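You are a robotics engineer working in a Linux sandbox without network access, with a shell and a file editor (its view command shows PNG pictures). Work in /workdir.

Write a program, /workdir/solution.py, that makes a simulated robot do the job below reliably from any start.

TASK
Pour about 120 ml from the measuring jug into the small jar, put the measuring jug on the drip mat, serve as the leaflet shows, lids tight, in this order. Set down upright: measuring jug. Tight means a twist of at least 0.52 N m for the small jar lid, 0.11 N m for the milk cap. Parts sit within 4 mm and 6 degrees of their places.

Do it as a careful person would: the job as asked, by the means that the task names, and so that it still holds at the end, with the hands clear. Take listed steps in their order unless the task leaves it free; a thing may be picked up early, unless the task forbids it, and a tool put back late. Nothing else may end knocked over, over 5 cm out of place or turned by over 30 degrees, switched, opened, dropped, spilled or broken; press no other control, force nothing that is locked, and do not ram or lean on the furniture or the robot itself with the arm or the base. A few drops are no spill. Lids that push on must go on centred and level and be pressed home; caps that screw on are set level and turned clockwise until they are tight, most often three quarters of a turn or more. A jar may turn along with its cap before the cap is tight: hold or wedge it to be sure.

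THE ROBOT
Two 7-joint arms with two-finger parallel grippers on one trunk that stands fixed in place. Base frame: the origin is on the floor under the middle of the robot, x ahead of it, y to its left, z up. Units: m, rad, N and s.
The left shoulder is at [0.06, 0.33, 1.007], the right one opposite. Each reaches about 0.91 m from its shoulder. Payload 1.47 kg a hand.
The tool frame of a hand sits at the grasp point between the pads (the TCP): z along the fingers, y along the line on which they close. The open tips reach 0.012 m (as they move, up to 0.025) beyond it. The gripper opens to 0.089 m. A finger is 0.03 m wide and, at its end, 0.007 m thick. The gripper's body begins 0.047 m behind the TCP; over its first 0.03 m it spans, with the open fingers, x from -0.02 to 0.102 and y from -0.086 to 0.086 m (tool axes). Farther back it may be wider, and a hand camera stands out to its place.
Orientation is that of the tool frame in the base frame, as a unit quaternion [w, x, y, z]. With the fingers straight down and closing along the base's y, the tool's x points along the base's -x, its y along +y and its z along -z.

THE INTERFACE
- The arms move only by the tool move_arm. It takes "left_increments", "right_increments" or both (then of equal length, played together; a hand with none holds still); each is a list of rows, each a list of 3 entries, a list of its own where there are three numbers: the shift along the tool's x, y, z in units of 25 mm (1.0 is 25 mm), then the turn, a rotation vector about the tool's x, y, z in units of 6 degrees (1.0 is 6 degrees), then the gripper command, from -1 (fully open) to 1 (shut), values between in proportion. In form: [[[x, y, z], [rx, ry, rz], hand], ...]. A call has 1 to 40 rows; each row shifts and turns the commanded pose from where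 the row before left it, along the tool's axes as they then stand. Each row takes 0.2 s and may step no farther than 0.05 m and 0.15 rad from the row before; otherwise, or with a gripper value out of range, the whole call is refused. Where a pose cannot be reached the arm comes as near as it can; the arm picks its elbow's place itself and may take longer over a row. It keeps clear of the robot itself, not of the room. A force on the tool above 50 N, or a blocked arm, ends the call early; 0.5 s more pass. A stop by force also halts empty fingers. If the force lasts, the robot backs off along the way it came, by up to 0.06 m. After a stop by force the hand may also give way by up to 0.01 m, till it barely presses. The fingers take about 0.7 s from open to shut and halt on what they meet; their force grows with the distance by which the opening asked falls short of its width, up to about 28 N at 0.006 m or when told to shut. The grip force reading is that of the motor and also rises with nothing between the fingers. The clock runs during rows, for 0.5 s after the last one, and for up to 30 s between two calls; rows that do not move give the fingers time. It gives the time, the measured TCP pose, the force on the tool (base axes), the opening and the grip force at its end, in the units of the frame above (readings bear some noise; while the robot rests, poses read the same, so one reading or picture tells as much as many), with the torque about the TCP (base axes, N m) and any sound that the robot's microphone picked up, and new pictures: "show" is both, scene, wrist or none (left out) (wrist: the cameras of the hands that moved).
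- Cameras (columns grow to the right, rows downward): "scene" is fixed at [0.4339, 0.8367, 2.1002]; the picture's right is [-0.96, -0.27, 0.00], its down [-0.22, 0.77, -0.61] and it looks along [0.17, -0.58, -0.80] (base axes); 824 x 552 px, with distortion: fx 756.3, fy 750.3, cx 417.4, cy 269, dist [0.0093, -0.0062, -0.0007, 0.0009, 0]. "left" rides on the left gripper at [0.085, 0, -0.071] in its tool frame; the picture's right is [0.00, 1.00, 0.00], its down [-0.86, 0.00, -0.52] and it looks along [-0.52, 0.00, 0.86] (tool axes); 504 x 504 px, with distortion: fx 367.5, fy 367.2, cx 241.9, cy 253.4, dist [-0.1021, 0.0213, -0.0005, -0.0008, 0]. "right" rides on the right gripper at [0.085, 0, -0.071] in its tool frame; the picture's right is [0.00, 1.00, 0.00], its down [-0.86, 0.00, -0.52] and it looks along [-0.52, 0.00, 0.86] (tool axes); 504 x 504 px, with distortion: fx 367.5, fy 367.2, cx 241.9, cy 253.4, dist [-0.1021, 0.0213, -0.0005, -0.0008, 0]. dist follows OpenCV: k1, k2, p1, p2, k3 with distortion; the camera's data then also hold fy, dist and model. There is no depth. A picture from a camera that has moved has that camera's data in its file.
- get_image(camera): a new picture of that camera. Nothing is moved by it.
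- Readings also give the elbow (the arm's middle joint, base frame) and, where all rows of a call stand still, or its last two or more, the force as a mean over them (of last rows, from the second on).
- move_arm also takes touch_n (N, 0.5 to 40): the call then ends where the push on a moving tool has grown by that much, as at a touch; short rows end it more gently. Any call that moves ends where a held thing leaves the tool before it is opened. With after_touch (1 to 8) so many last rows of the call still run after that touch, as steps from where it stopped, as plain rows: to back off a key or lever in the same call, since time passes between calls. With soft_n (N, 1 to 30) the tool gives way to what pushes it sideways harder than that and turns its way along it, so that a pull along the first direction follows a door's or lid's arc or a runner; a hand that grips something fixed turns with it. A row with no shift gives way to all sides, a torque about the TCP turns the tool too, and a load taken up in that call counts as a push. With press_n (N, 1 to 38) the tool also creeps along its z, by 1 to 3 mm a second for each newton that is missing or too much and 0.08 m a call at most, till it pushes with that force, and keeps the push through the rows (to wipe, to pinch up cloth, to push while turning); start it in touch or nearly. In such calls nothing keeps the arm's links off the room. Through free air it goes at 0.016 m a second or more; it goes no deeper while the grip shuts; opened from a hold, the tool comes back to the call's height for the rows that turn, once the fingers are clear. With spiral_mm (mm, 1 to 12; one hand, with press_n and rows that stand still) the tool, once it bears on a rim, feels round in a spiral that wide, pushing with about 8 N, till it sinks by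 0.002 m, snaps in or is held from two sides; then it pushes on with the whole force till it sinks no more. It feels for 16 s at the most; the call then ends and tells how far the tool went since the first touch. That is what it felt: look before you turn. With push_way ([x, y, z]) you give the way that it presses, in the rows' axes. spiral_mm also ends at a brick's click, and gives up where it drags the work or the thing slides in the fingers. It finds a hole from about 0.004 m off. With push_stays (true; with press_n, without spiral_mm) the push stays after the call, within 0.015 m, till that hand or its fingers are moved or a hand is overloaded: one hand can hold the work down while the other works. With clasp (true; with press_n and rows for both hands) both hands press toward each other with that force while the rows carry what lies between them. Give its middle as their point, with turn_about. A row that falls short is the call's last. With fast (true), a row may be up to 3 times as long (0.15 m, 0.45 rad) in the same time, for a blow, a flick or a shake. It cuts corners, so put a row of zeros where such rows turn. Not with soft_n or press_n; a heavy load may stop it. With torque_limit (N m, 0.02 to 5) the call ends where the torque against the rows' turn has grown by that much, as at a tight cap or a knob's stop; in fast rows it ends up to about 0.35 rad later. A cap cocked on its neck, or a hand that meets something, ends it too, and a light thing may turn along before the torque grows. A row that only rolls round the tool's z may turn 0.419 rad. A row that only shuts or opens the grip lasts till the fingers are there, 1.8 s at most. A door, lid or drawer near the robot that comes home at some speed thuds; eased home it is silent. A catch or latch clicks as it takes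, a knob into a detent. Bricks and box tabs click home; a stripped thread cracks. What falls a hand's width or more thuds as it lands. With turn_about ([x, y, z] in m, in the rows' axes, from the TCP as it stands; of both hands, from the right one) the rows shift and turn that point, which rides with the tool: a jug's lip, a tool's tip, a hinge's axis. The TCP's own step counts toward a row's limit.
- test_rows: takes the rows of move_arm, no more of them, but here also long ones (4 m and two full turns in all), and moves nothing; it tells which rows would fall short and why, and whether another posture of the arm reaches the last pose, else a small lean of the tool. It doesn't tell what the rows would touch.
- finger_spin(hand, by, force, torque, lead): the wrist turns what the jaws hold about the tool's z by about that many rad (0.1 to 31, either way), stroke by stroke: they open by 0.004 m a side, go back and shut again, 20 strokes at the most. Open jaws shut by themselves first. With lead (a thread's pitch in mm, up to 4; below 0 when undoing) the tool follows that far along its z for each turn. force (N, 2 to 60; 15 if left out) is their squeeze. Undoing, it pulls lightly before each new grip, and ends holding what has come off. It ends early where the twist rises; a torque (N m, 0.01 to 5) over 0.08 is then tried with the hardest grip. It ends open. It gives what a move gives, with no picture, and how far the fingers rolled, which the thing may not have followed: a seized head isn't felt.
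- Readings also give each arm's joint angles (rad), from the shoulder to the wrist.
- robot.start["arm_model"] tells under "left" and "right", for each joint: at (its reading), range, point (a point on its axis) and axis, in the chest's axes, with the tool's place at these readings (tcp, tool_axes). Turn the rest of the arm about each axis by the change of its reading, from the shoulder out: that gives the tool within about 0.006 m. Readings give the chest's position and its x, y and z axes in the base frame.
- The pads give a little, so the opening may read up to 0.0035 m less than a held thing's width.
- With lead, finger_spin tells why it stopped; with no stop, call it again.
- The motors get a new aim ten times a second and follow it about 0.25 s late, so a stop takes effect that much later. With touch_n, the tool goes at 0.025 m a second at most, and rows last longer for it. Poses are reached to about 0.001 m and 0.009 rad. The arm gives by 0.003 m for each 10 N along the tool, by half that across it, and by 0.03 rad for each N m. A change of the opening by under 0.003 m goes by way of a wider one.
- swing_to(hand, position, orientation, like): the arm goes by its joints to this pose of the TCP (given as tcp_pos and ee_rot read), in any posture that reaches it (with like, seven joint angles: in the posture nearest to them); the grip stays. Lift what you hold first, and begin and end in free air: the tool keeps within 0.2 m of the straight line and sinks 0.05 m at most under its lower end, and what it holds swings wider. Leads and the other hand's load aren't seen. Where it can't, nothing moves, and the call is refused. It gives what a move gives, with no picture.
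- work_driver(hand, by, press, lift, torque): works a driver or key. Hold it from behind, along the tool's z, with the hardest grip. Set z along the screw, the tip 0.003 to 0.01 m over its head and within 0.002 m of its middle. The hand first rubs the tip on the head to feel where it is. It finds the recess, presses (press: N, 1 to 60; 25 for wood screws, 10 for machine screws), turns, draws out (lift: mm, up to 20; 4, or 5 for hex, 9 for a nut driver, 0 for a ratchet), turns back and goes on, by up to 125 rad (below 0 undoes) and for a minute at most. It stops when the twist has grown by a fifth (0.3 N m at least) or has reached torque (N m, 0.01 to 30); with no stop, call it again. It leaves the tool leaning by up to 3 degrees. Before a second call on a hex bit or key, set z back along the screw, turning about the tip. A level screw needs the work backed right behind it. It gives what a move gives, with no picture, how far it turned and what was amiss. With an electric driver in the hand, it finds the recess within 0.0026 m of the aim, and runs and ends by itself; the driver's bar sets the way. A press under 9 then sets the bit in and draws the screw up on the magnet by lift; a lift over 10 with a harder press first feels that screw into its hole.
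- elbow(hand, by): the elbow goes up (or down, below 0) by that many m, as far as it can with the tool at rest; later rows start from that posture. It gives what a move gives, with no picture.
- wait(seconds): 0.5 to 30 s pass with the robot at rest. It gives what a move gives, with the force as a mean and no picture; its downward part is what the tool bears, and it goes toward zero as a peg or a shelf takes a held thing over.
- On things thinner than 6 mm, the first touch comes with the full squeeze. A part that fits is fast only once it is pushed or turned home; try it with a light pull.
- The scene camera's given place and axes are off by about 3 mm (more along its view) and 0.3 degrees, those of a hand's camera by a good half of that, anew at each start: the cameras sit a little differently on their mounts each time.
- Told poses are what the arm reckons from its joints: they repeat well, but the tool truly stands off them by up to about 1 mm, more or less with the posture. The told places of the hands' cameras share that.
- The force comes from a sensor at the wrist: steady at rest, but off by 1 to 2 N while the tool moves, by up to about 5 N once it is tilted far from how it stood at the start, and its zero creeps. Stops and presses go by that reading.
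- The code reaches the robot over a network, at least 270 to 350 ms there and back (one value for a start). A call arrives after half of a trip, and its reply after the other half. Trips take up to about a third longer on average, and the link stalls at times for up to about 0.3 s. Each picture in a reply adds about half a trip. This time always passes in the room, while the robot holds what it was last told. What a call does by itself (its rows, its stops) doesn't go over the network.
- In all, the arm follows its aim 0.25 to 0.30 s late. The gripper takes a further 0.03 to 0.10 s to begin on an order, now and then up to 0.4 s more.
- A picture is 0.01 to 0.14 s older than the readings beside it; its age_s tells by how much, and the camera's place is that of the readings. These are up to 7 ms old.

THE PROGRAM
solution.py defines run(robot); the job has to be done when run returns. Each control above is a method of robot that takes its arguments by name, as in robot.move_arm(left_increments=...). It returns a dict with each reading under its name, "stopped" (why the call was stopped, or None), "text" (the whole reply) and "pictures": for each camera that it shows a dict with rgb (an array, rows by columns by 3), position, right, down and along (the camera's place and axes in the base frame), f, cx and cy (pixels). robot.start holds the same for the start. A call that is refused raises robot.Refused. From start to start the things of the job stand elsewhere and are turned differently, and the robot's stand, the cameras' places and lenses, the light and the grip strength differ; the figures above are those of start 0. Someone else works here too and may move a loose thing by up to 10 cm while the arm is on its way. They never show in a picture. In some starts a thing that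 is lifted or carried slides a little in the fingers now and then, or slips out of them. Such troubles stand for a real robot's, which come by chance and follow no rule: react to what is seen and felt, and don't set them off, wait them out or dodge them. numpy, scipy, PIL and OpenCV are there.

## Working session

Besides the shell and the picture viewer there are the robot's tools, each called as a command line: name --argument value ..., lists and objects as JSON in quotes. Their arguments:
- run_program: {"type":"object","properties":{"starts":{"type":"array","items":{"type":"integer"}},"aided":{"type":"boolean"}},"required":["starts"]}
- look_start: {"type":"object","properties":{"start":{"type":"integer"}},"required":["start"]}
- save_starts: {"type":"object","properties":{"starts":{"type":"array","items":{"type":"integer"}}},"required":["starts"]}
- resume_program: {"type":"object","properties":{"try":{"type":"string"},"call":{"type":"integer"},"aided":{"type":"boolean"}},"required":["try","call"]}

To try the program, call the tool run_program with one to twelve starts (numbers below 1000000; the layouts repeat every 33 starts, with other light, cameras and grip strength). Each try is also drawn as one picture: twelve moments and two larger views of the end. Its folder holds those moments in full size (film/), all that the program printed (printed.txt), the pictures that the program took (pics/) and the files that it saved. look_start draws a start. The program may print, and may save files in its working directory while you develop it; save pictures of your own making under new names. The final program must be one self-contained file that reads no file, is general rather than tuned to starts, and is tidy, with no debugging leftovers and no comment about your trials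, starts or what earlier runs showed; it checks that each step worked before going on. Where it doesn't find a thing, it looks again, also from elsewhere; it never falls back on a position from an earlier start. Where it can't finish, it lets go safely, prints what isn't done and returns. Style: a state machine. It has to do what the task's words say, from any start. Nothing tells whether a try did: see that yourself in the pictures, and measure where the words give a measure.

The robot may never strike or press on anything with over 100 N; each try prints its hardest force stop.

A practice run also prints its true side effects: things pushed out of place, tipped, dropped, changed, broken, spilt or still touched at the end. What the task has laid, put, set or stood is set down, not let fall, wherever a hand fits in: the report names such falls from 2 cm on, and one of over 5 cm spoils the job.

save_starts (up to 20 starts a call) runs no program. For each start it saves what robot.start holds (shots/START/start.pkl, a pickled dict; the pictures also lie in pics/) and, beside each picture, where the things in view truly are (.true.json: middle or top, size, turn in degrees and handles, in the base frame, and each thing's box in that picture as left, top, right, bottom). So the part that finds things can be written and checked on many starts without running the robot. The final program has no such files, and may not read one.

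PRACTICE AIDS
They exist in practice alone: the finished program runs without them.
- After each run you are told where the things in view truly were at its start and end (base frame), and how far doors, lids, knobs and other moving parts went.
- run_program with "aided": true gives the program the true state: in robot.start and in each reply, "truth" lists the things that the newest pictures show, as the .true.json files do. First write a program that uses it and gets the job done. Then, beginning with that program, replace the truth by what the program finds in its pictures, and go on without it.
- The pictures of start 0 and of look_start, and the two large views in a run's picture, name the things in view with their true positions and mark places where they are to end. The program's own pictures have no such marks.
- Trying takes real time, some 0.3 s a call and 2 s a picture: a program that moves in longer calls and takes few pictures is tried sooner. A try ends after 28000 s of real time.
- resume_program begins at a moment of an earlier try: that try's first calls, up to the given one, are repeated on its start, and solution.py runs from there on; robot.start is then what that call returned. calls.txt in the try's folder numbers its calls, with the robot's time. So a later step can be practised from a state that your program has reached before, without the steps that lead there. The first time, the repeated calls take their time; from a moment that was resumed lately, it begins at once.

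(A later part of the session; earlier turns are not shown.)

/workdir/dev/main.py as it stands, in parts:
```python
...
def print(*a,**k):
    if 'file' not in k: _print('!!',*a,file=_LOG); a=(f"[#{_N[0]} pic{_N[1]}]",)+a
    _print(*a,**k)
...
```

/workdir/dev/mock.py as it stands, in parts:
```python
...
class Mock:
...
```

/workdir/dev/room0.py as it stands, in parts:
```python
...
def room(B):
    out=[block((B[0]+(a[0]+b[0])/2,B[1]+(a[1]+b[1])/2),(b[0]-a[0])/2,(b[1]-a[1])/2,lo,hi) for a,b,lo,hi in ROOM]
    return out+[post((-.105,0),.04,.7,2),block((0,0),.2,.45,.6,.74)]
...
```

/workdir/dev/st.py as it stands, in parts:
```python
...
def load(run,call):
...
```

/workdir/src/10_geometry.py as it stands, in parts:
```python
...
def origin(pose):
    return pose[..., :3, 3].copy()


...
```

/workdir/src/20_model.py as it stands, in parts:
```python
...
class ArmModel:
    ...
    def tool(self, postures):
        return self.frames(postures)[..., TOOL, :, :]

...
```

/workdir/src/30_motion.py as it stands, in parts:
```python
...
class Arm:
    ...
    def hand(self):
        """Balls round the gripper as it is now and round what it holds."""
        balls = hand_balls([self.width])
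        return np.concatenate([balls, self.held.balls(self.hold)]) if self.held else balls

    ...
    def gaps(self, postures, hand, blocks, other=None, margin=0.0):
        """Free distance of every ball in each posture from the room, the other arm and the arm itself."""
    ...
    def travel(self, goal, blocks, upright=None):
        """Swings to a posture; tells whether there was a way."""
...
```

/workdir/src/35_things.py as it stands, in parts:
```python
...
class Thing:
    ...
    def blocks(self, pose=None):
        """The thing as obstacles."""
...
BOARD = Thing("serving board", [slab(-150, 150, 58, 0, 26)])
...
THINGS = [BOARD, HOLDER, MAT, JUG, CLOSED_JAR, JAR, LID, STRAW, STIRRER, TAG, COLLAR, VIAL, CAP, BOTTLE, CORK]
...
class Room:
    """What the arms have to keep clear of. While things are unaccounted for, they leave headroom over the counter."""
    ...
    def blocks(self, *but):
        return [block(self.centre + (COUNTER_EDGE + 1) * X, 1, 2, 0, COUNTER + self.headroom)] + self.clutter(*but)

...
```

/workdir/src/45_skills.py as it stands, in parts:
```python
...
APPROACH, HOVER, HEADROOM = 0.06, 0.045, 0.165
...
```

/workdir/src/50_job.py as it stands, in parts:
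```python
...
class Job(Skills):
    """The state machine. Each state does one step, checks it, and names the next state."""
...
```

```bash
cd /workdir && cat src/50_job.py
```

```text
# ------------------------------------------------------------------------------------------------ the job

PORTION = 120
SPOUT = np.array([-0.051, 0, 0.122])
# The spout's way while the jug tips: the tilt, how far it stays short of the jar's axis, its height over the rim.
POUR_PATH = np.array([(0, 0.045, 0.105), (30, 0.026, 0.05), (55, 0.011, 0.024), (70, 0.007, 0.016), (88, 0.006, 0.012)])
# Nothing runs out up to this tilt; later the jug gives so many ml for one more degree, at some tilts.
DRY_TILT = 42
YIELD = ((70, 74, 78, 84), (10, 7, 4.5, 3))
# The torques that the closures are given, well above those that count as tight.
LID_TORQUE, CAP_TORQUE, LEAST_CAP_TORQUE = 0.72, 0.155, 0.13
# The torque at which a closure is snug; if that comes before it has made the given angle, it is cocked.
THREADS = {LID: (0.12, 110), CAP: (0.08, 200)}
RETRIES = 9


def pouring(jar, heading, tilt):
    """The jug's pose when it is tipped toward heading over a jar that stands at a point."""
    short, height = (np.interp(tilt, POUR_PATH[:, 0], POUR_PATH[:, k]) for k in (1, 2))
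    lip = frame(jar + (JAR.height + height) * Z - short * direction(heading), heading + 180)
    return turned(lip, lip[:3, 1], -tilt) @ frame(-SPOUT)


class Job(Skills):
    """The state machine. Each state does one step, checks it, and names the next state."""

    def __init__(self, robot):
        super().__init__(robot)
        self.undone = ["pouring", "jug on the mat"] + [part.name for part in PARTS]
        self.doubts = []
        self.entries, self.wound = Counter(), Counter()
        self.poured, self.tilt = 0.0, 55.0

    def run(self):
        state, setbacks = self.survey, 0
        while state and self.entries[state] <= RETRIES:
            self.entries[state] += 1
            self.left.whim = self.right.whim = np.clip(0.6 * (setbacks - 1), 0, 2)
            try:
                if setbacks:
                    self.recover(setbacks)
                state, setbacks = state(), 0
                self.confirmed.clear()
            except (Setback, self.robot.Refused) as setback:
                print(f"{state.__name__}: {setback}")
                setbacks += 1
                if isinstance(setback, Astray) and setback.thing not in self.doubts:
                    self.doubts.append(setback.thing)
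        self.stand_down()
        print("Not done: " + ", ".join(self.undone) if self.undone else "The order is served.")

    def done(self, step):
        self.undone = [other for other in self.undone if other != step]

    # Setbacks

    def free_hands(self):
        """Gets both hands clear; a thing that is still held stays in its hand."""
        for arm in self.arms:
            try:
                arm.check_grip()
            except Setback:
                arm.held.pose = frame((origin(arm.pose @ arm.hold) - arm.stride / 2) * (1, 1, 0) + COUNTER * Z)
                arm.grasp.cost += 1
                self.doubts.append(arm.held)
                arm.held = None
            if not arm.held and arm.opening == 0:
                arm.grip(min(arm.width + 0.02, OPEN))
        for arm in self.arms:
            arm.withdraw()

    def recover(self, setbacks):
        """Finds what is in doubt; when setbacks keep coming, looks over the whole counter again."""
        self.free_hands()
        if setbacks % 3 == 0 and not self.doubts and MAT.pose is not None:
            self.room.headroom = HEADROOM
            pictures = self.overview()
            for thing in (thing for thing in THINGS if thing.pose is not None):
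                match = self.eyes.track(thing, pictures, thing.pose)
                if match.length > 100 and (match.quality < LIKELY or apart(match.pose, thing.pose) > 0.005):
                    self.doubts.append(thing)
        while self.doubts:
            thing, before = self.doubts[0], self.doubts[0].pose
            self.confirmed.discard(thing)
            self.locate(thing)
            if thing.has_pose(before):
                self.confirmed.add(thing)
            self.doubts.pop(0)
        if self.room:
            self.room.headroom = 0.0

    def put_aside(self, arm):
        """Stands the held thing in its socket or on a bare spot; if the hand cannot do that, it is laid down."""
        thing = arm.held
        if thing in SOCKETS:
            self.insert(arm, HOLDER, SOCKETS[thing])
            return
        spots = self.bare_spots(thing, origin(arm.pose @ arm.hold), 8)
        targets = self.standing(thing, spots)
        self.set_down(arm, lying(thing, spots) if thing in ACROSS and not self.place_plans(arm, targets) else targets)

    def let_go(self, arm):
        """The last resort: lowers the load at the side of the counter until it bears on something."""
        self.leave_the_way(arm)
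        arm.probe(shifted(arm.pose, (COUNTER - arm.pose[2, 3]) * Z), step=0.005, touch_n=4)
        self.release(arm)

    def stand_down(self):
        """Puts down whatever is still held and takes the hands away."""
        for arm, step in itertools.product(self.arms if self.room else (), (self.put_aside, self.let_go, self.park)):
            self.room.headroom = 0.0
            try:
                self.free_hands()
                if arm.held or step == self.park:
                    step(arm)
            except (Setback, self.robot.Refused) as setback:
                print(f"standing down: {setback}")

    # Getting ready to pour

    def survey(self):
        """Finds the board, by which the room is known, and then everything else."""
        eyes = self.eyes
        pictures = [eyes.shoot(arm) for arm in self.arms]
        if not self.room:
            board = eyes.find(BOARD, pictures + [eyes.shoot()])
            if not board:
                for arm in self.arms:
                    arm.move(shifted(arm.pose, (0.0, 0.04 * arm.model.side, 0.01)))
                raise Setback("the serving board is not in sight")
            BOARD.pose = board.pose
            self.room = eyes.room = Room(origin(BOARD.pose))
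        self.room.headroom = HEADROOM
        pictures += self.overview()
        unsure = []
        for thing in (thing for thing in THINGS if thing not in (JAR, LID)):
            match = eyes.find(thing, pictures)
            if not match and thing is not COLLAR:
                pictures = pictures[:8] + self.overview(self.left.random.uniform(-60, 60))
                match = eyes.find(thing, pictures)
                if not match:
                    raise Setback(f"the {thing.name} is not in sight")
            thing.pose, thing.base = match and match.pose, HOLDER if thing in SOCKETS else None
            if thing is MAT:
                eyes.correct_aims(pictures, FLAT)
            if thing is not COLLAR and not (match.quality > SURE and match.handle_seen and thing.upright):
                unsure.append(thing)
        for thing in sorted(unsure, key=lambda thing: thing.pose[1, 3]):
            self.locate(thing, glimpsed=True)
        self.room.headroom = 0.0
        return self.stage_jar

    def watched_pour(self, arm, spot, hold):
        """The best plan to tip the jug over a jar at a spot, with plans for the other hand to watch; or None."""
        strokes = [[pouring(spot, heading, tilt) @ inverse(hold) for tilt in POUR_PATH[:, 0]] for heading in ALL_ROUND]
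        hand = np.concatenate([hand_balls([JUG_BY_HANDLE[0].width]), JUG.balls(hold)])
        for plan in arm.rate(strokes, hand, self.room.blocks(JUG, JAR, CLOSED_JAR), 0.0, self.resting(arm.other))[:5]:
            plan.views = self.view_plans(arm.other, spot + 0.055 * Z, 0.22, 20, None, plan.space(hand))
            if plan.views:
                return plan
        return None

    def stage_jar(self):
        """Stands the jar where two hands can turn its lid and, while it is empty, the jug can be tipped over it."""
        jar = CLOSED_JAR if CLOSED_JAR.pose is not None or self.holding(CLOSED_JAR) else JAR
        filled = "jug on the mat" not in self.undone
        if self.holding(jar):
            self.put_aside(self.holding(jar))
        if not jar.upright:
            self.rearrange(jar, 10)
            return self.stage_jar
        within = [(self.left.model.shoulder, 0.575), (self.right.model.shoulder, 0.86)]
        found = []
        for number, spot in enumerate(self.room.free_spots(0.048, origin(jar.pose), within, jar)[:14]):
            targets = self.standing(jar, [spot])
            pour = targets and (filled or self.watched_pour(self.left, spot, inverse(JUG_BY_HANDLE[1].tool)))
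            holds = pour and self.hold_plans(frame(spot, -90), -1 if filled else 1, list(map(yaw_of, targets)))
            for options, extra in (([frame(spot, holds[0].yaw)], 0), (targets, 2)) if holds else ():
                choices = self.choices(jar, GRASPS[jar], options)
                if choices:
                    cost = holds[0].cost + choices[0].cost + extra + (0 if filled else pour.cost)
                    found.append((cost, options, choices))
                    break
            found.sort(key=lambda option: option[0])
            if found and found[0][0] < 9 + 1.5 * number:
                break
        if not found:
            raise Setback("there is no room to work on the jar")
        _, targets, choices = found[0]
        self.set_down(self.pick(jar, choices), targets)
        return self.take_jug if jar is JAR else self.tighten_lid if filled else self.open_jar

    def open_jar(self):
        """One hand holds the jar by its handle; the other undoes the lid until a light pull lifts it."""
        if CLOSED_JAR.pose is None:
            return self.lay_lid_aside
        holder = self.hold_jar(1)
        if not holder:
            return self.stage_jar
        twist = self.come_to_twist(CLOSED_JAR, 1, holder)
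        arm, loosened = twist.arm, 0
        for _ in range(4 + int(500 / twist.sweep)):
            rise = min(loosened, 300) / 360 * 0.004
            twist.grip(rise + 0.0095 if loosened else 0.0)
            if loosened:
                twist.turn(twist.sweep, lead=0.003)
            else:
                twist.break_loose()
            if twist.resistance < 0.3:
                loosened += twist.angle
            hold = inverse(arm.pose) @ frame(twist.centre + (rise - LID.height / 2) * Z)
            if loosened > 200 and not arm.probe(shifted(arm.pose, 0.012 * Z), step=0.002, touch_n=4)["stopped"]:
                JAR.pose, LID.pose, CLOSED_JAR.pose = CLOSED_JAR.pose, arm.pose @ hold, None
                arm.take(LID, twist.grasp)
                self.lift(arm)
                holder.grip(JAR_BY_HANDLE[0].opening)
                holder.withdraw()
                self.sight(JAR, self.eyes.shoot(holder))
                return self.lay_lid_aside
        raise Astray(CLOSED_JAR, "its lid does not come off")

    def lay_lid_aside(self):
        arm = self.holding(LID)
        if arm:
            self.park(arm.other)
            spots = self.room.free_spots(0.05, BOARD.middle + (-0.2, 0.15, 0), [(arm.model.shoulder, 0.63)])
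            self.set_down(arm, [frame(spot) for spot in spots if norm(spot - origin(JAR.pose)) > 0.15][:3])
        return self.take_jug

    @staticmethod
    def on_mat():
        return [MAT.pose @ frame(MAT_FLOOR * Z, yaw) for yaw in ALL_ROUND]

    def jug_choices(self, targets, kinds=JUG_ANYHOW):
        return cheapest(choice for options in kinds for choice in self.choices(JUG, options, targets))

    def take_jug(self):
        """Takes the jug by its handle; if that points the wrong way, the jug is first stood elsewhere."""
        if self.holding(JUG):
            self.put_aside(self.holding(JUG))
        spot, choices = origin(JAR.pose), []
        for choice in self.jug_choices(self.on_mat(), (JUG_BY_HANDLE, JUG_ASKEW)):
            plan = len(choices) < 5 and self.watched_pour(choice.arm, spot, inverse(choice.grasp.tool))
            if plan:
                choice.cost += plan.cost
                choices.append(choice)
        if choices:
            self.pick(JUG, cheapest(choices))
            return self.pour
        return self.stage_jug

    def stage_jug(self):
        """Stands the jug where a hand that can pour gets at its handle."""
        if self.holding(JUG):
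            return self.take_jug
        spots = self.room.free_spots(0.055, origin(JUG.pose), [(self.left.model.shoulder, 0.85)], JUG)[:25]
        poses = self.standing(JUG, spots)
        for options, arm in itertools.product((JUG_BY_HANDLE, JUG_ASKEW[1::3]), self.arms):
            fit = [grasp for grasp in options if self.watched_pour(arm, origin(JAR.pose), inverse(grasp.tool))]
            targets = [plan.pose for plan in self.grasp_plans(arm, poses, fit, self.room.blocks(JUG)) if plan.cost < 4]
            choices = self.jug_choices(targets)
            if choices:
                self.set_down(self.pick(JUG, choices), targets)
                return self.take_jug
        return self.stage_jar

    # Pouring

    def pour(self):
        """Tips the jug little by little while the other hand's camera reads the level in the jar."""
        arm = self.holding(JUG)
        plan = arm and lean_of(arm.pose @ arm.hold) < ASKEW and self.watched_pour(arm, origin(JAR.pose), arm.hold)
        if not plan:
            return self.take_jug
        self.park(arm.other)
        self.go(arm, [plan], "the jar")
        self.look_in_hand(arm)
        self.go(arm.other, plan.views, "watch the jar")
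        arm.other.grip(OPEN)
        from_the_side = self.eyes.shoot(arm.other)
        self.sight(JAR, from_the_side)
        backdrop = self.eyes.surfaces(from_the_side) * (abs(FILLINGS - self.poured) > 10)

        def tipped(tilts):
            return [pouring(origin(JAR.pose), ALL_ROUND[plan.index], tilt) @ inverse(arm.hold) for tilt in tilts]

        def read_level(seconds, most):
            arm.call("wait", seconds=seconds)
            clarity = self.eyes.surfaces(self.eyes.shoot(arm.other)) - backdrop
            clarity *= (FILLINGS > self.poured - 15) & (FILLINGS < most)
            if clarity.max() > 0.18:
                self.poured = FILLINGS[np.argmax(clarity)]
            elif self.poured > 30 or self.tilt > 73:
                raise Setback("the level in the jar cannot be seen")

        try:
            arm.move(*tipped([0, 30, DRY_TILT]), turn=0.07)
            self.look_in_hand(arm)
            arm.move(*tipped([DRY_TILT, 55, self.tilt]), step=0.008, turn=0.04)
            while self.poured < PORTION - 3 and self.tilt < POUR_PATH[-1, 0]:
                step = np.clip(0.8 * (PORTION - self.poured) / np.interp(self.tilt, *YIELD), 0.5, 4)
                self.tilt += step
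                arm.move(*tipped([self.tilt]), turn=0.012)
                read_level(1.0 + 3.0 * (self.poured > 0), self.poured + 12 * step + 25)
                if self.poured >= PORTION - 3:
                    read_level(5.0, self.poured + 10)
        finally:
            arm.move(*tipped([tilt for tilt in POUR_PATH[::-1, 0] if tilt <= lean_of(arm.pose @ arm.hold)]), turn=0.09)
        if abs(self.poured - PORTION) < 12:
            self.done("pouring")
        return self.put_jug_on_mat

    def jug_is_on_mat(self):
        return not self.holding(JUG) and apart(JUG.pose, MAT.pose) < 0.015

    def put_jug_on_mat(self):
        if not self.jug_is_on_mat():
            arm = self.holding(JUG) or self.pick(JUG, self.jug_choices(self.on_mat()))
            self.park(arm.other)
            self.set_down(arm, self.on_mat(), MAT)
            return self.put_jug_on_mat
        self.done("jug on the mat")
        return self.seat_jar if JAR.name in self.undone else self.inspect

    # Serving

    @staticmethod
    def in_place(part):
        base, place = PLACES[part]
        return part.pose is not None and lean_of(part.pose) < 6 and norm(
            (origin(part.pose) - origin(base.pose @ place)) * (1, 1, 0.4)) < 0.0045

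    def may_offer_again(self, arm):
        """Whether the held part is worth another attempt at its place, or had better be gripped anew."""
        part, (base, place) = arm.held, PLACES[arm.held]
        hopeful = arm.attempts < 4 if part in SOCKETS else arm.attempts < 2 and arm.grasp in GRASPS[part]
        return hopeful and self.place_plans(arm, [base.pose @ place], base)

    def seat(self, part):
        """Brings a part to its place and lets go of it there, unless it is there already."""
        if not self.in_place(part):
            arm = self.holding(part)
            if arm and not self.may_offer_again(arm):
                self.put_aside(arm)
            arm = self.holding(part) or self.fetch(part)
            self.park(arm.other)
            self.wound[part], arm.sounds = 0, ""
            self.insert(arm, *PLACES[part])
            if not self.in_place(part):
                raise Astray(part, "it does not sit in its place")

    def seat_jar(self):
        self.seat(JAR)
        return self.fit_lid

    def wind(self, lid):
        """Winds a closure down, pressing so that its vessel stays put, until it is snug; the hand keeps hold of it."""
        (base, place), (snug, least) = PLACES[lid], THREADS[lid]
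        twist = self.come_to_twist(lid, -1)
        drop, stops = lid.pose[2, 3] - (base.pose @ place)[2, 3], 0
        while self.wound[lid] < 3.5 * least and not (stops and self.wound[lid] > least):
            if stops == 3:
                twist.turn(-twist.angle)
                for _ in range(int(self.wound.pop(lid) / twist.sweep) + 1):
                    twist.turn_back()
                raise Astray(lid, "it sits cocked")
            twist.grip(-min(self.wound[lid] / 360 * 0.003, drop))
            stops = stops + 1 if twist.turn(twist.sweep, press_n=12, torque_limit=snug) else 0
            self.wound[lid] += twist.angle
        twist.home = -drop
        lid.pose = shifted(lid.pose, -drop * Z)
        return twist

    def fit_lid(self):
        if CLOSED_JAR.pose is None:
            self.seat(LID)
            twist = self.wind(LID)
            CLOSED_JAR.pose, CLOSED_JAR.base, JAR.pose, LID.pose = JAR.pose, BOARD, None, None
            twist.leave()
        return self.tighten_lid

    def tighten_lid(self):
        """One hand holds the jar by its handle while the other turns the lid until the wrist feels it tight.

        If that does not work on the board, it is done where there is more room.
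        """
        self.locate(CLOSED_JAR, glimpsed=True)
        holder = (CLOSED_JAR.base is not BOARD or self.entries[self.tighten_lid] < 4) and self.hold_jar(-1)
        if not holder:
            return self.stage_jar
        twist = self.come_to_twist(CLOSED_JAR, -1, holder)
        for _ in range(2 + int(300 / twist.sweep)):
            twist.grip()
            twist.turn(twist.sweep - 8, pace=2, torque_limit=0.8 * LID_TORQUE)
            while twist.resistance < LID_TORQUE and twist.angle < twist.sweep - 3:
                twist.turn(3, pace=1.5)
            if twist.resistance >= LID_TORQUE:
                twist.leave()
                holder.grip(JAR_BY_HANDLE[0].opening)
                holder.withdraw()
                self.done(LID.name)
                return self.face_handle
        raise Astray(CLOSED_JAR, "its lid does not get tight")

    def face_handle(self):
        """Turns the jar until its handle points as in the leaflet."""
        self.seat(CLOSED_JAR)
        for _ in range(3):
            self.locate(CLOSED_JAR, glimpsed=True)
            turn = yaw_of(inverse(CLOSED_JAR.pose) @ BOARD.pose @ PLACES[JAR][1])
            if abs(turn) < 2.5:
                self.done(JAR.name)
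                return self.seat_bottle
            self.turn_jar(turn)
        raise Setback("the jar's handle does not point the right way")

    def seat_bottle(self):
        self.seat(BOTTLE)
        self.done(BOTTLE.name)
        return self.fit_cap

    def fit_cap(self):
        """Screws the cap on; a firm push keeps the bottle from turning until the wrist has twice felt it tight."""
        if CAP.name not in self.undone:
            return self.seat_vial
        self.seat(CAP)
        twist = self.wind(CAP)
        torques = [0.0]
        for enough in np.linspace(CAP_TORQUE, LEAST_CAP_TORQUE, 4):
            torques = sorted(torques + twist.bear_down())
            if torques[-2] >= enough:
                break
        twist.leave()
        self.sight(CAP, self.eyes.shoot(twist.arm))
        if torques[-2] < LEAST_CAP_TORQUE:
            raise Setback(f"the milk cap took only {torques[-2]:.2f} N m")
        self.done(CAP.name)
        return self.seat_vial

    def seat_vial(self):
        self.seat(VIAL)
        self.done(VIAL.name)
        return self.fit_cork

    def fit_cork(self):
        """Sets the cork in the vial; if it is not heard to snap in, it is pressed home."""
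        self.seat(CORK)
        if not any("snap" in arm.sounds or "click" in arm.sounds for arm in self.arms) and CORK.name in self.undone:
            self.press_cork()
        self.done(CORK.name)
        return self.seat_straw

    def press_cork(self):
        """Presses on the cork with the shut finger tips."""
        top = apply(CORK.pose, CORK.height * Z)
        options = list(itertools.product(ALL_ROUND, (90, 80, 70)))
        tools = np.array([backed(tool_pose(top + 0.012 * np.cos(np.radians(pitch)) * Z, heading, pitch), tip_reach(0))
                          for heading, pitch in options])
        for arm in sorted(self.arms, key=lambda arm: norm(origin(arm.pose) - top)):
            plans = arm.rate(np.stack([shifted(tools, HOVER * Z), shifted(tools, -0.01 * Z)], 1), hand_balls([0, 0.04]),
                             self.room.blocks(CORK, VIAL), [(90 - pitch) / 5 for _, pitch in options],
                             self.resting(arm.other))
            if plans:
                break
        self.park(arm.other)
        tool = tools[self.go(arm, plans, "the cork").index]
        arm.grip(0)
        arm.way_out = HOVER * Z
        arm.move(shifted(tool, 0.008 * Z))
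        self.lower(arm, tool)
        arm.stay(8, press_n=28, push_way=(-arm.pose[2, :3]).tolist())
        arm.withdraw()
        arm.grip(0.05)
        CORK.pose = VIAL.pose @ PLACES[CORK][1]
        self.sight(CORK, self.eyes.shoot(arm))

    def seat_straw(self):
        self.seat(STRAW)
        self.done(STRAW.name)
        return self.seat_stirrer

    def seat_stirrer(self):
        self.seat(STIRRER)
        for _ in range(3):
            if lean_of(STIRRER.pose) > 2:
                self.straighten(STIRRER)
        self.done(STIRRER.name)
        return self.seat_tag

    def seat_tag(self):
        self.seat(TAG)
        self.done(TAG.name)
        return self.inspect

    def inspect(self):
        """Has a last look at the mat and the board, and goes back to whatever is no longer right."""
        picture = self.look_at(JUG.middle, 0.3, 58)
        for thing in MAT, JUG:
            self.sight(thing, picture)
        if not self.jug_is_on_mat():
            self.undone.append("jug on the mat")
            return self.put_jug_on_mat
        pictures = [self.look_at(BOARD.middle + 0.04 * Z, 0.34, 52, turn) for turn in (-30, 30)]
        self.sight(BOARD, *pictures)
        for part, state in ((CLOSED_JAR, self.face_handle), (BOTTLE, self.seat_bottle), (CAP, self.fit_cap),
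                            (VIAL, self.seat_vial), (CORK, self.fit_cork), (STRAW, self.seat_straw),
                            (STIRRER, self.seat_stirrer), (TAG, self.seat_tag)):
            self.sight(part, *pictures)
            if not self.in_place(part):
                self.undone.append((JAR if part is CLOSED_JAR else part).name)
                return state
        return None


def run(robot):
    Job(robot).run()
```

```bash
cd /workdir && cat src/42_eyes.py; sed -n 305,341p src/45_skills.py
```

```text
# How far a part leans when it has fallen over, and how far it may lean when it is propped up on something.
LIES = {**dict.fromkeys((CLOSED_JAR, BOTTLE, VIAL, CAP, STRAW, STIRRER, TAG), (90,)), CORK: (90, 62)}
LEANS = {BOTTLE: (65, 45, 25), VIAL: (65, 45, 25), CAP: (25, 50, 155), LID: (12, 28)}


def camera_pose(data):
    pose = frame(data["position"])
    pose[:3, :3] = np.transpose([data["right"], data["down"], data["along"]])
    return pose


def floor_under(points, thing):
    """The height of what a thing would rest on at each point."""
    heights = np.full(points.shape[:-1], COUNTER)
    for flat, top in (MAT, MAT_FLOOR), (HOLDER, 0.008), (BOARD, BOARD.height):
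        if thing not in FLAT and flat.pose is not None:
            heights[distance_to(flat.blocks()[:1], points * (1, 1, 0) + (COUNTER + 0.003) * Z) < 0] = COUNTER + top
    return heights


def stances(thing, foot, rarity):
    """Poses in which a thing can rest on a surface: standing (rarity 0), also fallen (1), also propped up (2)."""
    if thing in FLAT:
        return [frame(foot, turn - 90) for turn in spaced(45 if thing is MAT or rarity else 18, 0.35 / thing.extent)]
    poses = [] if thing in SOCKETS else [frame(foot)]
    if thing in ((), (CORK,), (CORK, LID, CAP))[rarity]:
        poses.append(turned(frame(foot + thing.height * Z), X, 180))
    lies, leans = LIES.get(thing, ()), LEANS.get(thing, ())
    coloured = thing.height - (LID if thing is CLOSED_JAR else thing).height / 2
    for lean in ((), leans[:1] if thing in TWISTS else lies, lies + leans)[rarity]:
        sine, cosine = np.sin(np.radians(lean)), np.cos(np.radians(lean))
        middle = max(part[3] * sine + (thing.height / 2 - z) * cosine for part in thing.bulk for z in part[4:6])
        poses += [frame(foot, yaw) @ turned(frame(middle * Z), X, lean) @ frame(-coloured * Z, roll)
                  for yaw in np.arange(0, 360, min(0.5 / thing.extent, 20)) for roll in ROLLS.get(thing, (0,))]
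    return poses


def berths(thing):
    """The poses that a thing has when it sits in its socket or in its place."""
    base, place = PLACES.get(thing, (None, None))
    poses = [HOLDER.pose @ SOCKETS[thing]] if thing in SOCKETS else []
    if base and base.pose is not None:
        poses += [shifted(base.pose @ place, rise * Z) for rise in {0.0, 0.8 * PROUD.get(thing, 0.0)}]
    return poses


class Eyes:
    """Takes pictures and finds things in them."""

    def __init__(self, robot, arms):
        self.robot, self.arms = robot, arms
        self.mounts = {arm: inverse(arm.pose) @ camera_pose(robot.start["pictures"][arm.name]) for arm in arms}
        self.mount_errors = {arm: [] for arm in arms}
        self.counter_tones = {arm: [] for arm in arms + [None]}
        self.room = None

    def shoot(self, arm=None):
        """A new picture by a hand's camera, or by the scene camera."""
        name = arm.name if arm else "scene"
        if arm:
            arm.settle()
        return self.develop(self.robot.get_image(camera=name)["pictures"][name], arm)

    def develop(self, data, arm=None):
        picture = Picture(data, arm.pose @ self.mounts[arm] if arm else camera_pose(data), arm)
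        if arm:
            self.correct_mount(arm, picture)
        outlines = [other.outline(hand=hand_balls([other.width])) for other in self.arms if other is not arm]
        picture.cover_balls(*(np.concatenate(part) for part in zip(*outlines)))
        if arm:
            picture.cover_fingers(arm.pose, arm.width)
        self.balance(picture, self.counter_tones[arm])
        return picture

    def correct_mount(self, arm, picture):
        """Where the open fingers appear tells how the camera sits on its mount."""
        errors = self.mount_errors[arm]
        if arm.width > OPEN - 0.0007 and len(errors) < 5:
            finder = Finder(FINGERS, [picture])
            guesses = [shifted(arm.pose, picture.axes[2] * depth) for depth in spaced(0.004, 0.002)]
            guess = finder.scan(guesses, patch_of(0.006, 0.0007, *picture.axes[:2]))[0]
            match = finder.refine(guess, Freedom((3, 3, 3), (0.01, 0.01, 0.01)), arm.pose)
            if match.lines > 0.3:
                errors.append(origin(inverse(arm.pose) @ match.pose))
        if errors:
            picture.eye -= arm.pose[:3, :3] @ np.median(errors, 0)

    def correct_aims(self, pictures, things):
        """Turns the cameras on their mounts until all pictures agree on where some things are."""
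        for reach in 8, 6, 4, 3, 2:
            normal = block_diag(np.eye(6) / np.radians(0.1) ** 2, *[RESTING.stiffness] * len(things))
            pull = np.zeros(len(normal))
            for number, thing in enumerate(things, 1):
                for outline in self.finder(thing, pictures).outlines(thing.pose):
                    misses, clarity = outline.misses(reach)
                    tool, first = outline.picture.tool, 3 * self.arms.index(outline.picture.arm)
                    rates = np.zeros((len(misses), len(normal)))
                    rates[:, first:first + 3] = -outline.rates(origin(tool))[:, 3:] @ tool[:3, :3]
                    rates[:, 6 * number:6 * number + 6] = outline.rates(thing.middle) * (1, 1, 0, 0, 0, 1)
                    weighted = rates.T * clarity * outline.lengths / (30 + 30 * (2 * misses / reach) ** 2)
                    normal, pull = normal + weighted @ rates, pull + weighted @ misses
            turns, *steps = np.linalg.solve(normal, pull).reshape(-1, 2, 3)
            for thing, (shift, turn) in zip(things, steps):
                thing.move_to(shifted(turned(thing.pose, Z, np.degrees(turn[2]), thing.middle), shift))
            for arm, turn in zip(self.arms, turns):
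                change = turned(frame(), turn, np.degrees(norm(turn)))
                self.mounts[arm] = change @ self.mounts[arm]
                for picture in (picture for picture in pictures if picture.arm is arm):
                    motion = picture.tool @ change @ inverse(picture.tool)
                    picture.axes, picture.eye = picture.axes @ motion[:3, :3].T, apply(motion, picture.eye)

    def balance(self, picture, known):
        """Colours are judged against that of the bare counter."""
        room = self.room or Room(WORKSPACE)
        points = room.grid(0.02, 0.02).reshape(-1, 3)
        points = points[picture.shows(points) & (distance_to(room.clutter(), points) > 0.02)]
        if len(points) > 100 or not known:
            known.append(np.median(sample(picture.tones, picture.project(points)), 0))
        picture.counter_tone = np.median(known, 0)

    def finder(self, thing, pictures, look=None):
        poses = {other: other.pose for other in THINGS if other.pose is not None}
        poses.update({arm.held: arm.pose @ arm.hold for arm in self.arms if arm.held})
        return Finder(look or LOOKS[thing], pictures,
                      [(SCREENS[other], pose) for other, pose in poses.items() if other is not thing])

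    def blobs(self, thing, pictures, near, fallen=False):
        """Points of the counter where the pictures show a thing's main colour, the clearest first."""
        room, step = self.room or Room(WORKSPACE), 0.004
        height, size_x, size_y, colour = LOOKS[thing].core
        points = room.grid(step, 0.0)
        points[..., 2] = floor_under(points, thing) + (thing.radius if fallen else height * MM)
        distances = 0 if near is None else norm((points - near)[..., :2])
        background = np.zeros(points.shape) + BARE
        for flat in (BOARD, HOLDER) if thing not in FLAT else ():
            background[distance_to(flat.blocks(), points * (1, 1, 0) + COUNTER * Z) < 0.025] = LOOKS[flat].core[3]
        votes, count = np.zeros(points.shape[:2]), 0.5
        for picture in pictures:
            shown = picture.shows(points) & (distances < STRAY + thing.extent + 0.02)
            votes[shown] += distinctness(picture.colours(points[shown]), colour, background[shown])
            count = count + shown
        size = np.array([size_y, size_x]) * MM / step
        inner, outer = (cv2.blur(votes / count, np.ceil(span).astype(int).tolist()) for span in (size, size + 6))
        score = (inner - 0.8 * outer) * (distances < STRAY)
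        if self.room:
            score *= 0.25 + distance_to(room.fixed, points) / 0.16
            score[:5] = score[distance_to(room.clutter(thing, *FLAT), points) < 0] = 0
        found, least = [], max(0.15 * score.max(), 0.02)
        while len(found) < 8 and score.max() > least:
            found.append(points.reshape(-1, 3)[np.argmax(score)])
            score[norm(points - found[-1]) < 0.035] = 0
        return found

    def leads(self, thing, pictures, near):
        """Where to look for a thing and in how rare a stance: by its colour first, then where colour does not tell."""
        blobs = self.blobs(thing, pictures, near) if LOOKS[thing].core else []
        if thing is CLOSED_JAR:
            blobs[1:1] = self.blobs(thing, pictures, near, fallen=True)[:1]
        if near is not None:
            around = sorted(near + patch_of(STRAY, 0.04), key=lambda point: norm(point - near))
            return [(2, point) for point in blobs[:3]] + [(0, point) for point in around if thing not in FLAT]
        if thing in FLAT:
            return [(0, point) for point in blobs[:3]] + [(1, point) for point in blobs[:1]]
        along_holder = [apply(HOLDER.pose, (x, y, 0.03)) for x in spaced(0.21, 0.035) for y in (-0.02, 0.02)]
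        return [(0, point) for point in blobs] + [(1, point) for point in blobs[:4]] + [
            (0, point) for point in along_holder]

    def find(self, thing, pictures, near=None):
        """Searches the counter, or more thoroughly the part of it round a point; returns the best match or None."""
        matches = [self.settle_on(thing, pictures, pose) for pose in berths(thing)]
        shifts = patch_of(0.04, 0.004) if thing.extent > 0.075 else patch_of(0.012 + thing.extent / 2.5, 0.003)
        for rarity, point in self.leads(thing, pictures, near):
            if matches and max(match.quality for match in matches) > CERTAIN:
                break
            views = sorted((picture for picture in pictures if picture.shows(point + patch_of(0.02, 0.02)).any()),
                           key=lambda picture: norm(picture.eye - point) / picture.focal[0])
            finder = self.finder(thing, pictures if thing in FLAT else views[:3])
            for floor in np.unique(floor_under(point + patch_of(0.012, 0.012), thing)):
                poses = stances(thing, np.append(point[:2], floor), rarity)
                for pose in finder.scan(poses[:1], shifts) + finder.scan(poses[1:], shifts)[:4]:
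                    propped = round(lean_of(pose)) in LEANS.get(thing, ())
                    match = finder.refine(pose, LEANING if propped else RESTING)
                    if not propped or 10 < lean_of(match.pose) % 90 < 82:
                        matches.append(self.finder(thing, pictures).match(match.pose))
        best = max((match for match in matches if match.quality > LIKELY and self.has_room(thing, match.pose)),
                   key=lambda match: match.evidence, default=None)
        if best and thing in HANDLES and lean_of(best.pose) < 45:
            self.turn_to_handle(thing, best, pictures, 180, 0)
        if best and thing in TWISTS:
            self.turn_to_mouth(thing, best, pictures)
        return best

    def has_room(self, thing, pose):
        """Whether a thing could have a pose without being inside another one."""
        if thing in FLAT or lean_of(pose) < 4:
            return True
        middle = apply(pose, Z * thing.height / 2)
        return middle[2] > COUNTER and distance_to(self.room.clutter(thing), middle) > 0

    def settle_on(self, thing, pictures, pose):
        """The best match of a thing's body close to a pose; garnish may lean in its place on the board."""
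        finder = self.finder(thing, pictures)
        if thing in SOCKETS and apart(pose, BOARD.pose @ PLACES[thing][1]) < 0.005:
            pivot = apply(pose, 0.01 * Z)
            upright = frame(pivot - 0.01 * Z, yaw_of(pose))
            leans = [turned(upright, way, norm(way), pivot) for way in patch_of(4.5, 0.75)]
            guess = finder.scan(leans, patch_of(0.001, 0.001))[0]
            return finder.refine(guess, Freedom((1, 1, 0.3), (1, 1, 1), pivot=pivot))
        match = finder.refine(pose)
        guess = finder.scan([pose], patch_of(0.012, 0.0015))[0]
        if apart(guess, match.pose) > 0.0015:
            match = max(match, finder.refine(guess), key=lambda option: option.quality)
        return match

    def track(self, thing, pictures, pose):
        """The best match of a thing that is believed to have a pose."""
        match = self.settle_on(thing, pictures, pose)
        if thing in HANDLES and lean_of(pose) < 45:
            match.pose = frame(origin(match.pose), yaw_of(pose))
            self.turn_to_handle(thing, match, pictures, 15, HANDLE_SEEN)
        if thing in TWISTS and not thing.base:
            self.turn_to_mouth(thing, match, pictures)
        ray, shift = unit(origin(pose) + thing.height / 2 * Z - pictures[0].eye), origin(match.pose) - origin(pose)
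        if thing in FLAT and match.length < 200 and norm(shift) < 0.01:
            match.pose = pose
        elif len(pictures) == 1 and norm(shift) < 0.01:
            # One view from low down tells little about the distance.
            away = direction(heading_of(ray))
            match.pose = shifted(match.pose, min(2 * ray[2] ** 2 - 1, 0) * (shift @ away) * away)
        return match

    def turn_to_handle(self, thing, match, pictures, reach, trust):
        """Turns a match so that its handle is where the pictures show it; trust favours the present way."""
        handle, vessel = HANDLES[thing]
        finder = self.finder(thing, [view for view in pictures if view.shows(origin(match.pose) + 0.06 * Z)], handle)
        yaws = spaced(reach, 1.0 + reach / 360)
        scores = trust * np.exp(-(yaws / 10) ** 2)
        for i, yaw in enumerate(yaws):
            for outline in finder.outlines(match.pose @ frame(yaw=yaw)):
                points = outline.points[:, None]
                rays = points + unit(points - outline.picture.eye) * spaced(0.12, 0.005)[:, None]
                clear = ~vessel.contains(apply(inverse(match.pose), rays), 0.0).any(1)
                merit = outline.sharpness() - 0.1 if thing is JUG else outline.glassiness() - 0.03
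                scores[i] += merit[clear] @ outline.lengths[clear]
        best = yaws[np.argmax(scores)]
        match.pose = match.pose @ frame(yaw=best)
        match.handle_seen = scores.max() > HANDLE_SEEN + 1.3 * scores[abs(wrap(yaws - best)) > 15].max(initial=0)

    @staticmethod
    def turn_to_mouth(lid, match, pictures):
        """Turns a match of a lid or cap over if the wrong side is hollow; that side is darker within its rim."""
        radius, vote = LOOKS[lid].profile[0, 0], 0.0
        for picture in pictures:
            sight = picture.eye - origin(match.pose)
            facing = unit(sight) @ match.pose[:3, 2]
            rings = apply(match.pose, np.multiply.outer((radius - 0.0017, radius - 0.0048), direction(ALL_ROUND))
                          + (facing > 0) * lid.height * Z)
            rings = rings[:, picture.shows(rings).all(0)]
            if abs(facing) > 0.3 and norm(sight) < 0.3 and rings.shape[1] > 12:
                rim, within = np.log(np.ptp(sample(picture.rgb, picture.project(rings)) ** 2, axis=2) + 100).mean(1) / 2
                vote += facing * (rim - within - 0.17) - 0.03 * abs(facing)
        if vote > 0:
            match.pose = turned(match.pose, match.pose[:3, 0], 180, apply(match.pose, lid.height / 2 * Z))

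    def in_hand(self, arm, pictures):
        """The pose of the held thing in the tool frame; it may have slid down or swung between the pads."""
        finder, tool = self.finder(arm.held, pictures), arm.pose
        expected = tool @ arm.hold
        pads, level = apply(expected, arm.grasp.point), frame(yaw=heading_of(tool[:3, 1]) - 90)[:3, :3]
        match, *slid = (finder.refine(shifted(expected, -drop * Z), Freedom((1, 0.4, 1), (0.3, 0.5, 0.7), level, pads))
                        for drop in (0, 0.003, 0.006, 0.009))
        match = max([match] + slid, key=lambda option: option.lines + 0.06 * (option is match))
        # From the hand itself a swing shows clearly only on the jug when it hangs by its handle.
        dangles = arm.held is JUG and arm.grasp.width < JUG.radius
        plausible = 0.6 if len(pictures) > 1 else 0.47 if dangles else 0.2 if arm.held is JUG else LIKELY
        for reach, swings, swivel in (0.012, spaced(18, 2), 0), (0.02, spaced(39, 3), 21 * dangles):
            if match.lines > plausible and (swivel or not dangles):
                break
            guesses = [turned(turned(expected, expected[:3, 2], turn, pads), tool[:3, 1], swing, pads)
                       for swing, turn in itertools.product(swings, spaced(swivel, 3))]
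            guess = finder.scan(guesses, patch_of(reach, reach / 8, tool[:3, 0], tool[:3, 2]))[0]
            swung = finder.refine(guess, Freedom((5, 0.7, 5), (2, 5, 2), level, pads))
            if swung.lines > max(match.lines + 0.07, LIKELY):
                match = swung
        return inverse(tool) @ match.pose

    @staticmethod
    def surfaces(picture):
        """For each of FILLINGS, how clearly a picture from the side shows the surface of a dark drink in the jar."""
        sides = 0.031 * direction(heading_of(JAR.middle - picture.eye) + np.add.outer((0, 180), spaced(55, 2.5)))
        points = origin(JAR.pose) + sides + (JAR_FLOOR + FILLINGS[:, None, None, None] / JAR_ML_PER_M) * Z
        above, below = (picture.colours(points + rise * Z)[..., 2] for rise in (0.0015, -0.0015))
        shown = picture.shows(points + 0.002 * Z) & picture.shows(points - 0.002 * Z)
        steps = np.maximum(np.percentile((above - below) * shown, 45, axis=2), 0).sum(1)
        return np.convolve(steps, np.ones(9) / 9, "same")
        plans = arm.rate(np.stack([backed(tools, APPROACH), tools, shifted(tools, HOVER * Z)], 1),
                         hand_balls([options[0].opening, options[0].width]), blocks,
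                         [grasp.cost / 2 for grasp, _ in pairs], self.resting(arm.other), breadth=100)
        for plan in plans:
            plan.grasp, plan.pose = pairs[plan.index]
        return plans

    def choices(self, thing, options, targets, but=()):
        """Ways to pick a thing up so that it can be put at one of the targets, the best first."""
        blocks, found = self.room.blocks(thing, *but), []
        for arm in self.arms:
            picks = best_by_grasp(self.grasp_plans(arm, thing.alike([thing.pose]), options, blocks))
            places = best_by_grasp(self.grasp_plans(arm, thing.alike(targets), list(picks), blocks))
            found += [Choice(arm, grasp, picks[grasp], picks[grasp].cost + place.cost
                             + 0.3 * abs(picks[grasp].last - place.last).max()) for grasp, place in places.items()]
        return cheapest(found)

    def close_on(self, arm, thing, grasp, tool):
        """From the beginning of a stroke: has a last look at a thing, moves in and shuts the fingers on it."""
        arm.grip(grasp.opening)
        aim = inverse(thing.pose) @ tool
        self.sight(thing, self.eyes.shoot(arm))
        tool = thing.pose @ aim
        arm.move(backed(tool, 0.045))
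        arm.way_out = -APPROACH * tool[:3, 2]
        reach_in(arm, thing, tool)
        squeeze(arm, thing, grasp)

    def seize(self, thing, choices):
        """Takes hold of a thing in the first of the ways that an arm can get to; returns that arm."""
        for choice in choices[:6]:
            arm = choice.arm
            self.park(arm.other)
            if self.travel(arm, choice.plan.first):
                self.close_on(arm, thing, choice.grasp, choice.plan.stroke[1])
                arm.take(thing, choice.grasp)
                return arm
```

```bash
cd /workdir && cat dev/log.py | head -120; cat dev/st.py; cat dev/lg.sh; grep -n "def distance_to" -A22 src/10_geometry.py
```

```text
import os,json,time,traceback,pickle
np.set_printoptions(precision=4,suppress=True,linewidth=170)
def startno(): return int(os.getcwd().split('start')[-1].split('_')[0])
_LOG=open('log.txt','w',buffering=1); _T0=time.time(); _N=[0,0]; _TR={}; _NEW=set()
def log(*a): print(*a,file=_LOG)
def _ctx(n=3): return '/'.join([f.name for f in traceback.extract_stack()[:-2] if f.name not in('play','probe','stay','run','<module>','main','_w','_run_code','_run_module_as_main','call','_call','_shoot')][-n:])
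_call0=Arm.call
def _call(self,control,**k):
    _N[0]+=1
    if self.readings['time_s']>1900: raise TimeoutError
    try: r=_call0(self,control,**k)
    except self.robot.Refused as e: log('REFUSED',control,str(e)[:200],self.posture,np.round(k.get('like',0),3)); raise
    if control=='swing_to' and abs(self.posture-k['like']).max()>.2: log('   OTHER POSTURE',np.round(k['like'],2),self.posture)
    h=self.name; n=len(k.get(h+'_increments',[]))
    ex={a:b for a,b in r.items() if not a.startswith(('left','right','chest','time_s','stop','text','pictures','truth','scene','arm_model'))}
    log(f"#{_N[0]} {r['time_s']:.1f} {h[0]} {_ctx()} n{n}",*[f'{a}={b:.3g}' for a,b in k.items() if a in('touch_n','press_n','torque_limit','spiral_mm')],*[str(r[h+'_'+a]).replace(' ','') for a in('tcp_pos','force','moment','width','grasp_force')],f"y{yaw_of(self.pose):.1f}",(r['stopped'] or '').split(': ',1)[-1][:60],ex or '',*[l for l in r['text'].split('\n') if any(w in l.lower() for w in('sound','click','thud','crack','heard','microph'))])
    return r
Arm.call=_call
def _shoot(s,arm=None):
    name=arm.name if arm else 'scene'
    if arm: arm.settle()
    r=s.robot.get_image(camera=name); _N[0]+=1; _N[1]+=1; T={t['name']:t for t in r.get('truth',[])}; _TR.update(T); _NEW.clear(); _NEW.update(T)
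    d=r['pictures'][name]; os.makedirs('rec',exist_ok=True)
    pickle.dump(dict(cam=name,data={k:v for k,v in d.items() if k!='rgb'},truth=T,ctx=_ctx(4),readings={k:v for k,v in s.arms[0].readings.items() if k.startswith(('left','right'))},
        poses={t.name:t.pose for t in THINGS},held={a.name:a.held and (a.held.name,a.hold) for a in s.arms}),open(f'rec/{_N[1]:03d}.pkl','wb'))
    log('PIC',_N[1],name,_ctx(),[k for k in r if k not in('pictures','truth','text')][:4] if _N[1]==1 else '')
    return s.develop(d,arm)
Eyes.shoot=_shoot
def savestart(robot):
    os.makedirs('rec',exist_ok=True); pickle.dump(dict(robot.start),open('rec/start.pkl','wb')); _TR.update({t['name']:t for t in robot.start.get('truth',[])})
# offline: load(run,call) -> Job on the kinematic mock with the state saved at that STATE line
_s=open('/workdir/dev/mock.py').read(); exec(_s[:_s.index("for n in eval(sys.argv[1]):")]); V=False; TXT=[]
def load(run,call):
    d=f'/workdir/runs/{run}/'; s=pickle.load(open(d+f'rec/s{call}.pkl','rb')); BY={t.name:t for t in THINGS}; r=Mock(int(run.split('start')[1])); j=Job(r); n=0
    for l in open(d+'log.txt'):
        if l.startswith('PIC'): n=int(l.split()[1])
        if l.startswith('STATE') and l.split()[-1]==str(call): break
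    rd=pickle.load(open(d+f'rec/{n:03d}.pkl','rb'))['readings']; r.r.update(rd); j.left.readings.update(rd)
    for n,(p,b) in s['things'].items(): BY[n].pose,BY[n].base=p,b and BY[b]
    j.undone,j.poured,j.tilt,j.room=s['undone'],s['poured'],s['tilt'],Room(s['centre'])
    for a in j.arms:
        h,a.hold,g,a.opening,a.way_out=s['arms'][a.name][:5]; a.held=h and BY[h]; a.grasp=g and Grasp(**g)
    return j
#!/bin/bash
# lg.sh run from to [grep -v pattern]: compact log between call numbers
awk -v a=$2 -v b=$3 '/^#/{n=substr($1,2)+0} n>=a&&n<=b' /workdir/runs/$1/log.txt | grep -v -E "settle n0|${4:-zzzz}" | sed -E 's/the force on the tool changed by as much.*/TOUCH/; s/little milk |small |measuring |serving |milk |syrup //g; s/^PIC ([0-9]+) (.).*/   P\1\2/; s/travel\/travel.*n0/go/; s/  +/  /g; s/\b0\././g; s/\[ +/[/g; s/ +\]/]/g' | cut -c1-190 | awk '/^  /{printf " |%s",$0;next}{printf "\n%s",$0}' | sed 's/  */ /g'; echo
130:def distance_to(blocks, points, horizon=0.12):
131-    """Distance from each point to the nearest block, up to the horizon."""
132-    x, y, z = np.ascontiguousarray(points.reshape(-1, 3).T)
133-    nearest = np.full(len(x), horizon)
134-    for cx, cy, half_x, half_y, low, high, yaw, rounding in blocks:
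135-        c, s = np.cos(np.radians(yaw)), np.sin(np.radians(yaw))
136-        near = np.flatnonzero((z < high + horizon)
137-                              & (abs(x - cx) < abs(c) * half_x + abs(s) * half_y + horizon)
138-                              & (abs(y - cy) < abs(s) * half_x + abs(c) * half_y + horizon))
139-        dx, dy = x[near] - cx, y[near] - cy
140-        a, b = abs(c * dx + s * dy) - half_x + rounding, abs(c * dy - s * dx) - half_y + rounding
141-        flat = np.hypot(np.maximum(a, 0), np.maximum(b, 0)) + np.minimum(np.maximum(a, b), 0) - rounding
142-        up = np.maximum(z[near] - high, low - z[near])
143-        gap = np.hypot(np.maximum(flat, 0), np.maximum(up, 0)) + np.minimum(np.maximum(flat, up), 0)
144-        nearest[near] = np.minimum(nearest[near], gap)
145-    return nearest.reshape(points.shape[:-1])
146-
147-
148:def distance_to_balls(centres, radii, points):
149-    """Distance from each point to the nearest of some balls."""
150-    flat = points.reshape(-1, 3)
151-    parts = [(cdist(part, centres) - radii).min(1) for part in np.array_split(flat, 1 + len(flat) // 4000)]
152-    return np.concatenate(parts).reshape(points.shape[:-1])
```

```bash
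cd /workdir && cat > tmp/hr.py <<'EOF'
import sys
exec(open('/workdir/dev/st.py').read())
def atpic(run,n):
    d=f'/workdir/runs/{run}/'; BY={t.name:t for t in THINGS}; r=Mock(int(run.split('start')[1])); j=Job(r)
    s=pickle.load(open(d+f'rec/{n:03d}.pkl','rb')); rd=s['readings']; r.r.update(rd); j.left.readings.update(rd)
    for k,p in s['poses'].items(): BY[k].pose=p; BY[k].base=None
    j.room=Room(origin(BOARD.pose)); return j
for run,n in (('027_start260',63),('027_start266',75),('027_start279',35)):
    for seed in range(3):
        j=atpic(run,n); j.room.headroom=HEADROOM; a=j.right; a.random=np.random.default_rng(seed)
        trail=[a.posture]
        a.glide=lambda p:trail.append(p); a.swing=lambda p:trail.append(p) or True
        ok=j.travel(a,j.rests[a])
        j.room.headroom=0
        q=np.concatenate([np.linspace(x,y,30) for x,y in zip(trail,trail[1:])]) if ok else np.array(trail)
        g=a.gaps(q,a.hand(),j.room.blocks()).min(1)
        print(run,ok,len(trail),'min true gap %.3f'%g.min(),'z',np.round(origin(a.model.tool(np.array(trail)))[:,2],2))
EOF
python tmp/hr.py
```

```text
027_start260 True 4 min true gap -0.015 z [0.99 1.06 1.22 1.22]
027_start260 True 4 min true gap -0.015 z [0.99 1.06 1.22 1.22]
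027_start260 True 4 min true gap -0.015 z [0.99 1.06 1.22 1.22]
027_start266 True 4 min true gap -0.003 z [0.99 1.06 1.22 1.22]
027_start266 True 4 min true gap -0.003 z [0.99 1.06 1.22 1.22]
027_start266 True 4 min true gap -0.003 z [0.99 1.06 1.22 1.22]
027_start279 True 5 min true gap 0.003 z [1.01 1.04 1.24 1.22 1.22]
027_start279 True 5 min true gap 0.002 z [1.01 1.04 1.21 1.22 1.22]
027_start279 True 5 min true gap -0.010 z [1.01 1.03 1.23 1.22 1.22]
```

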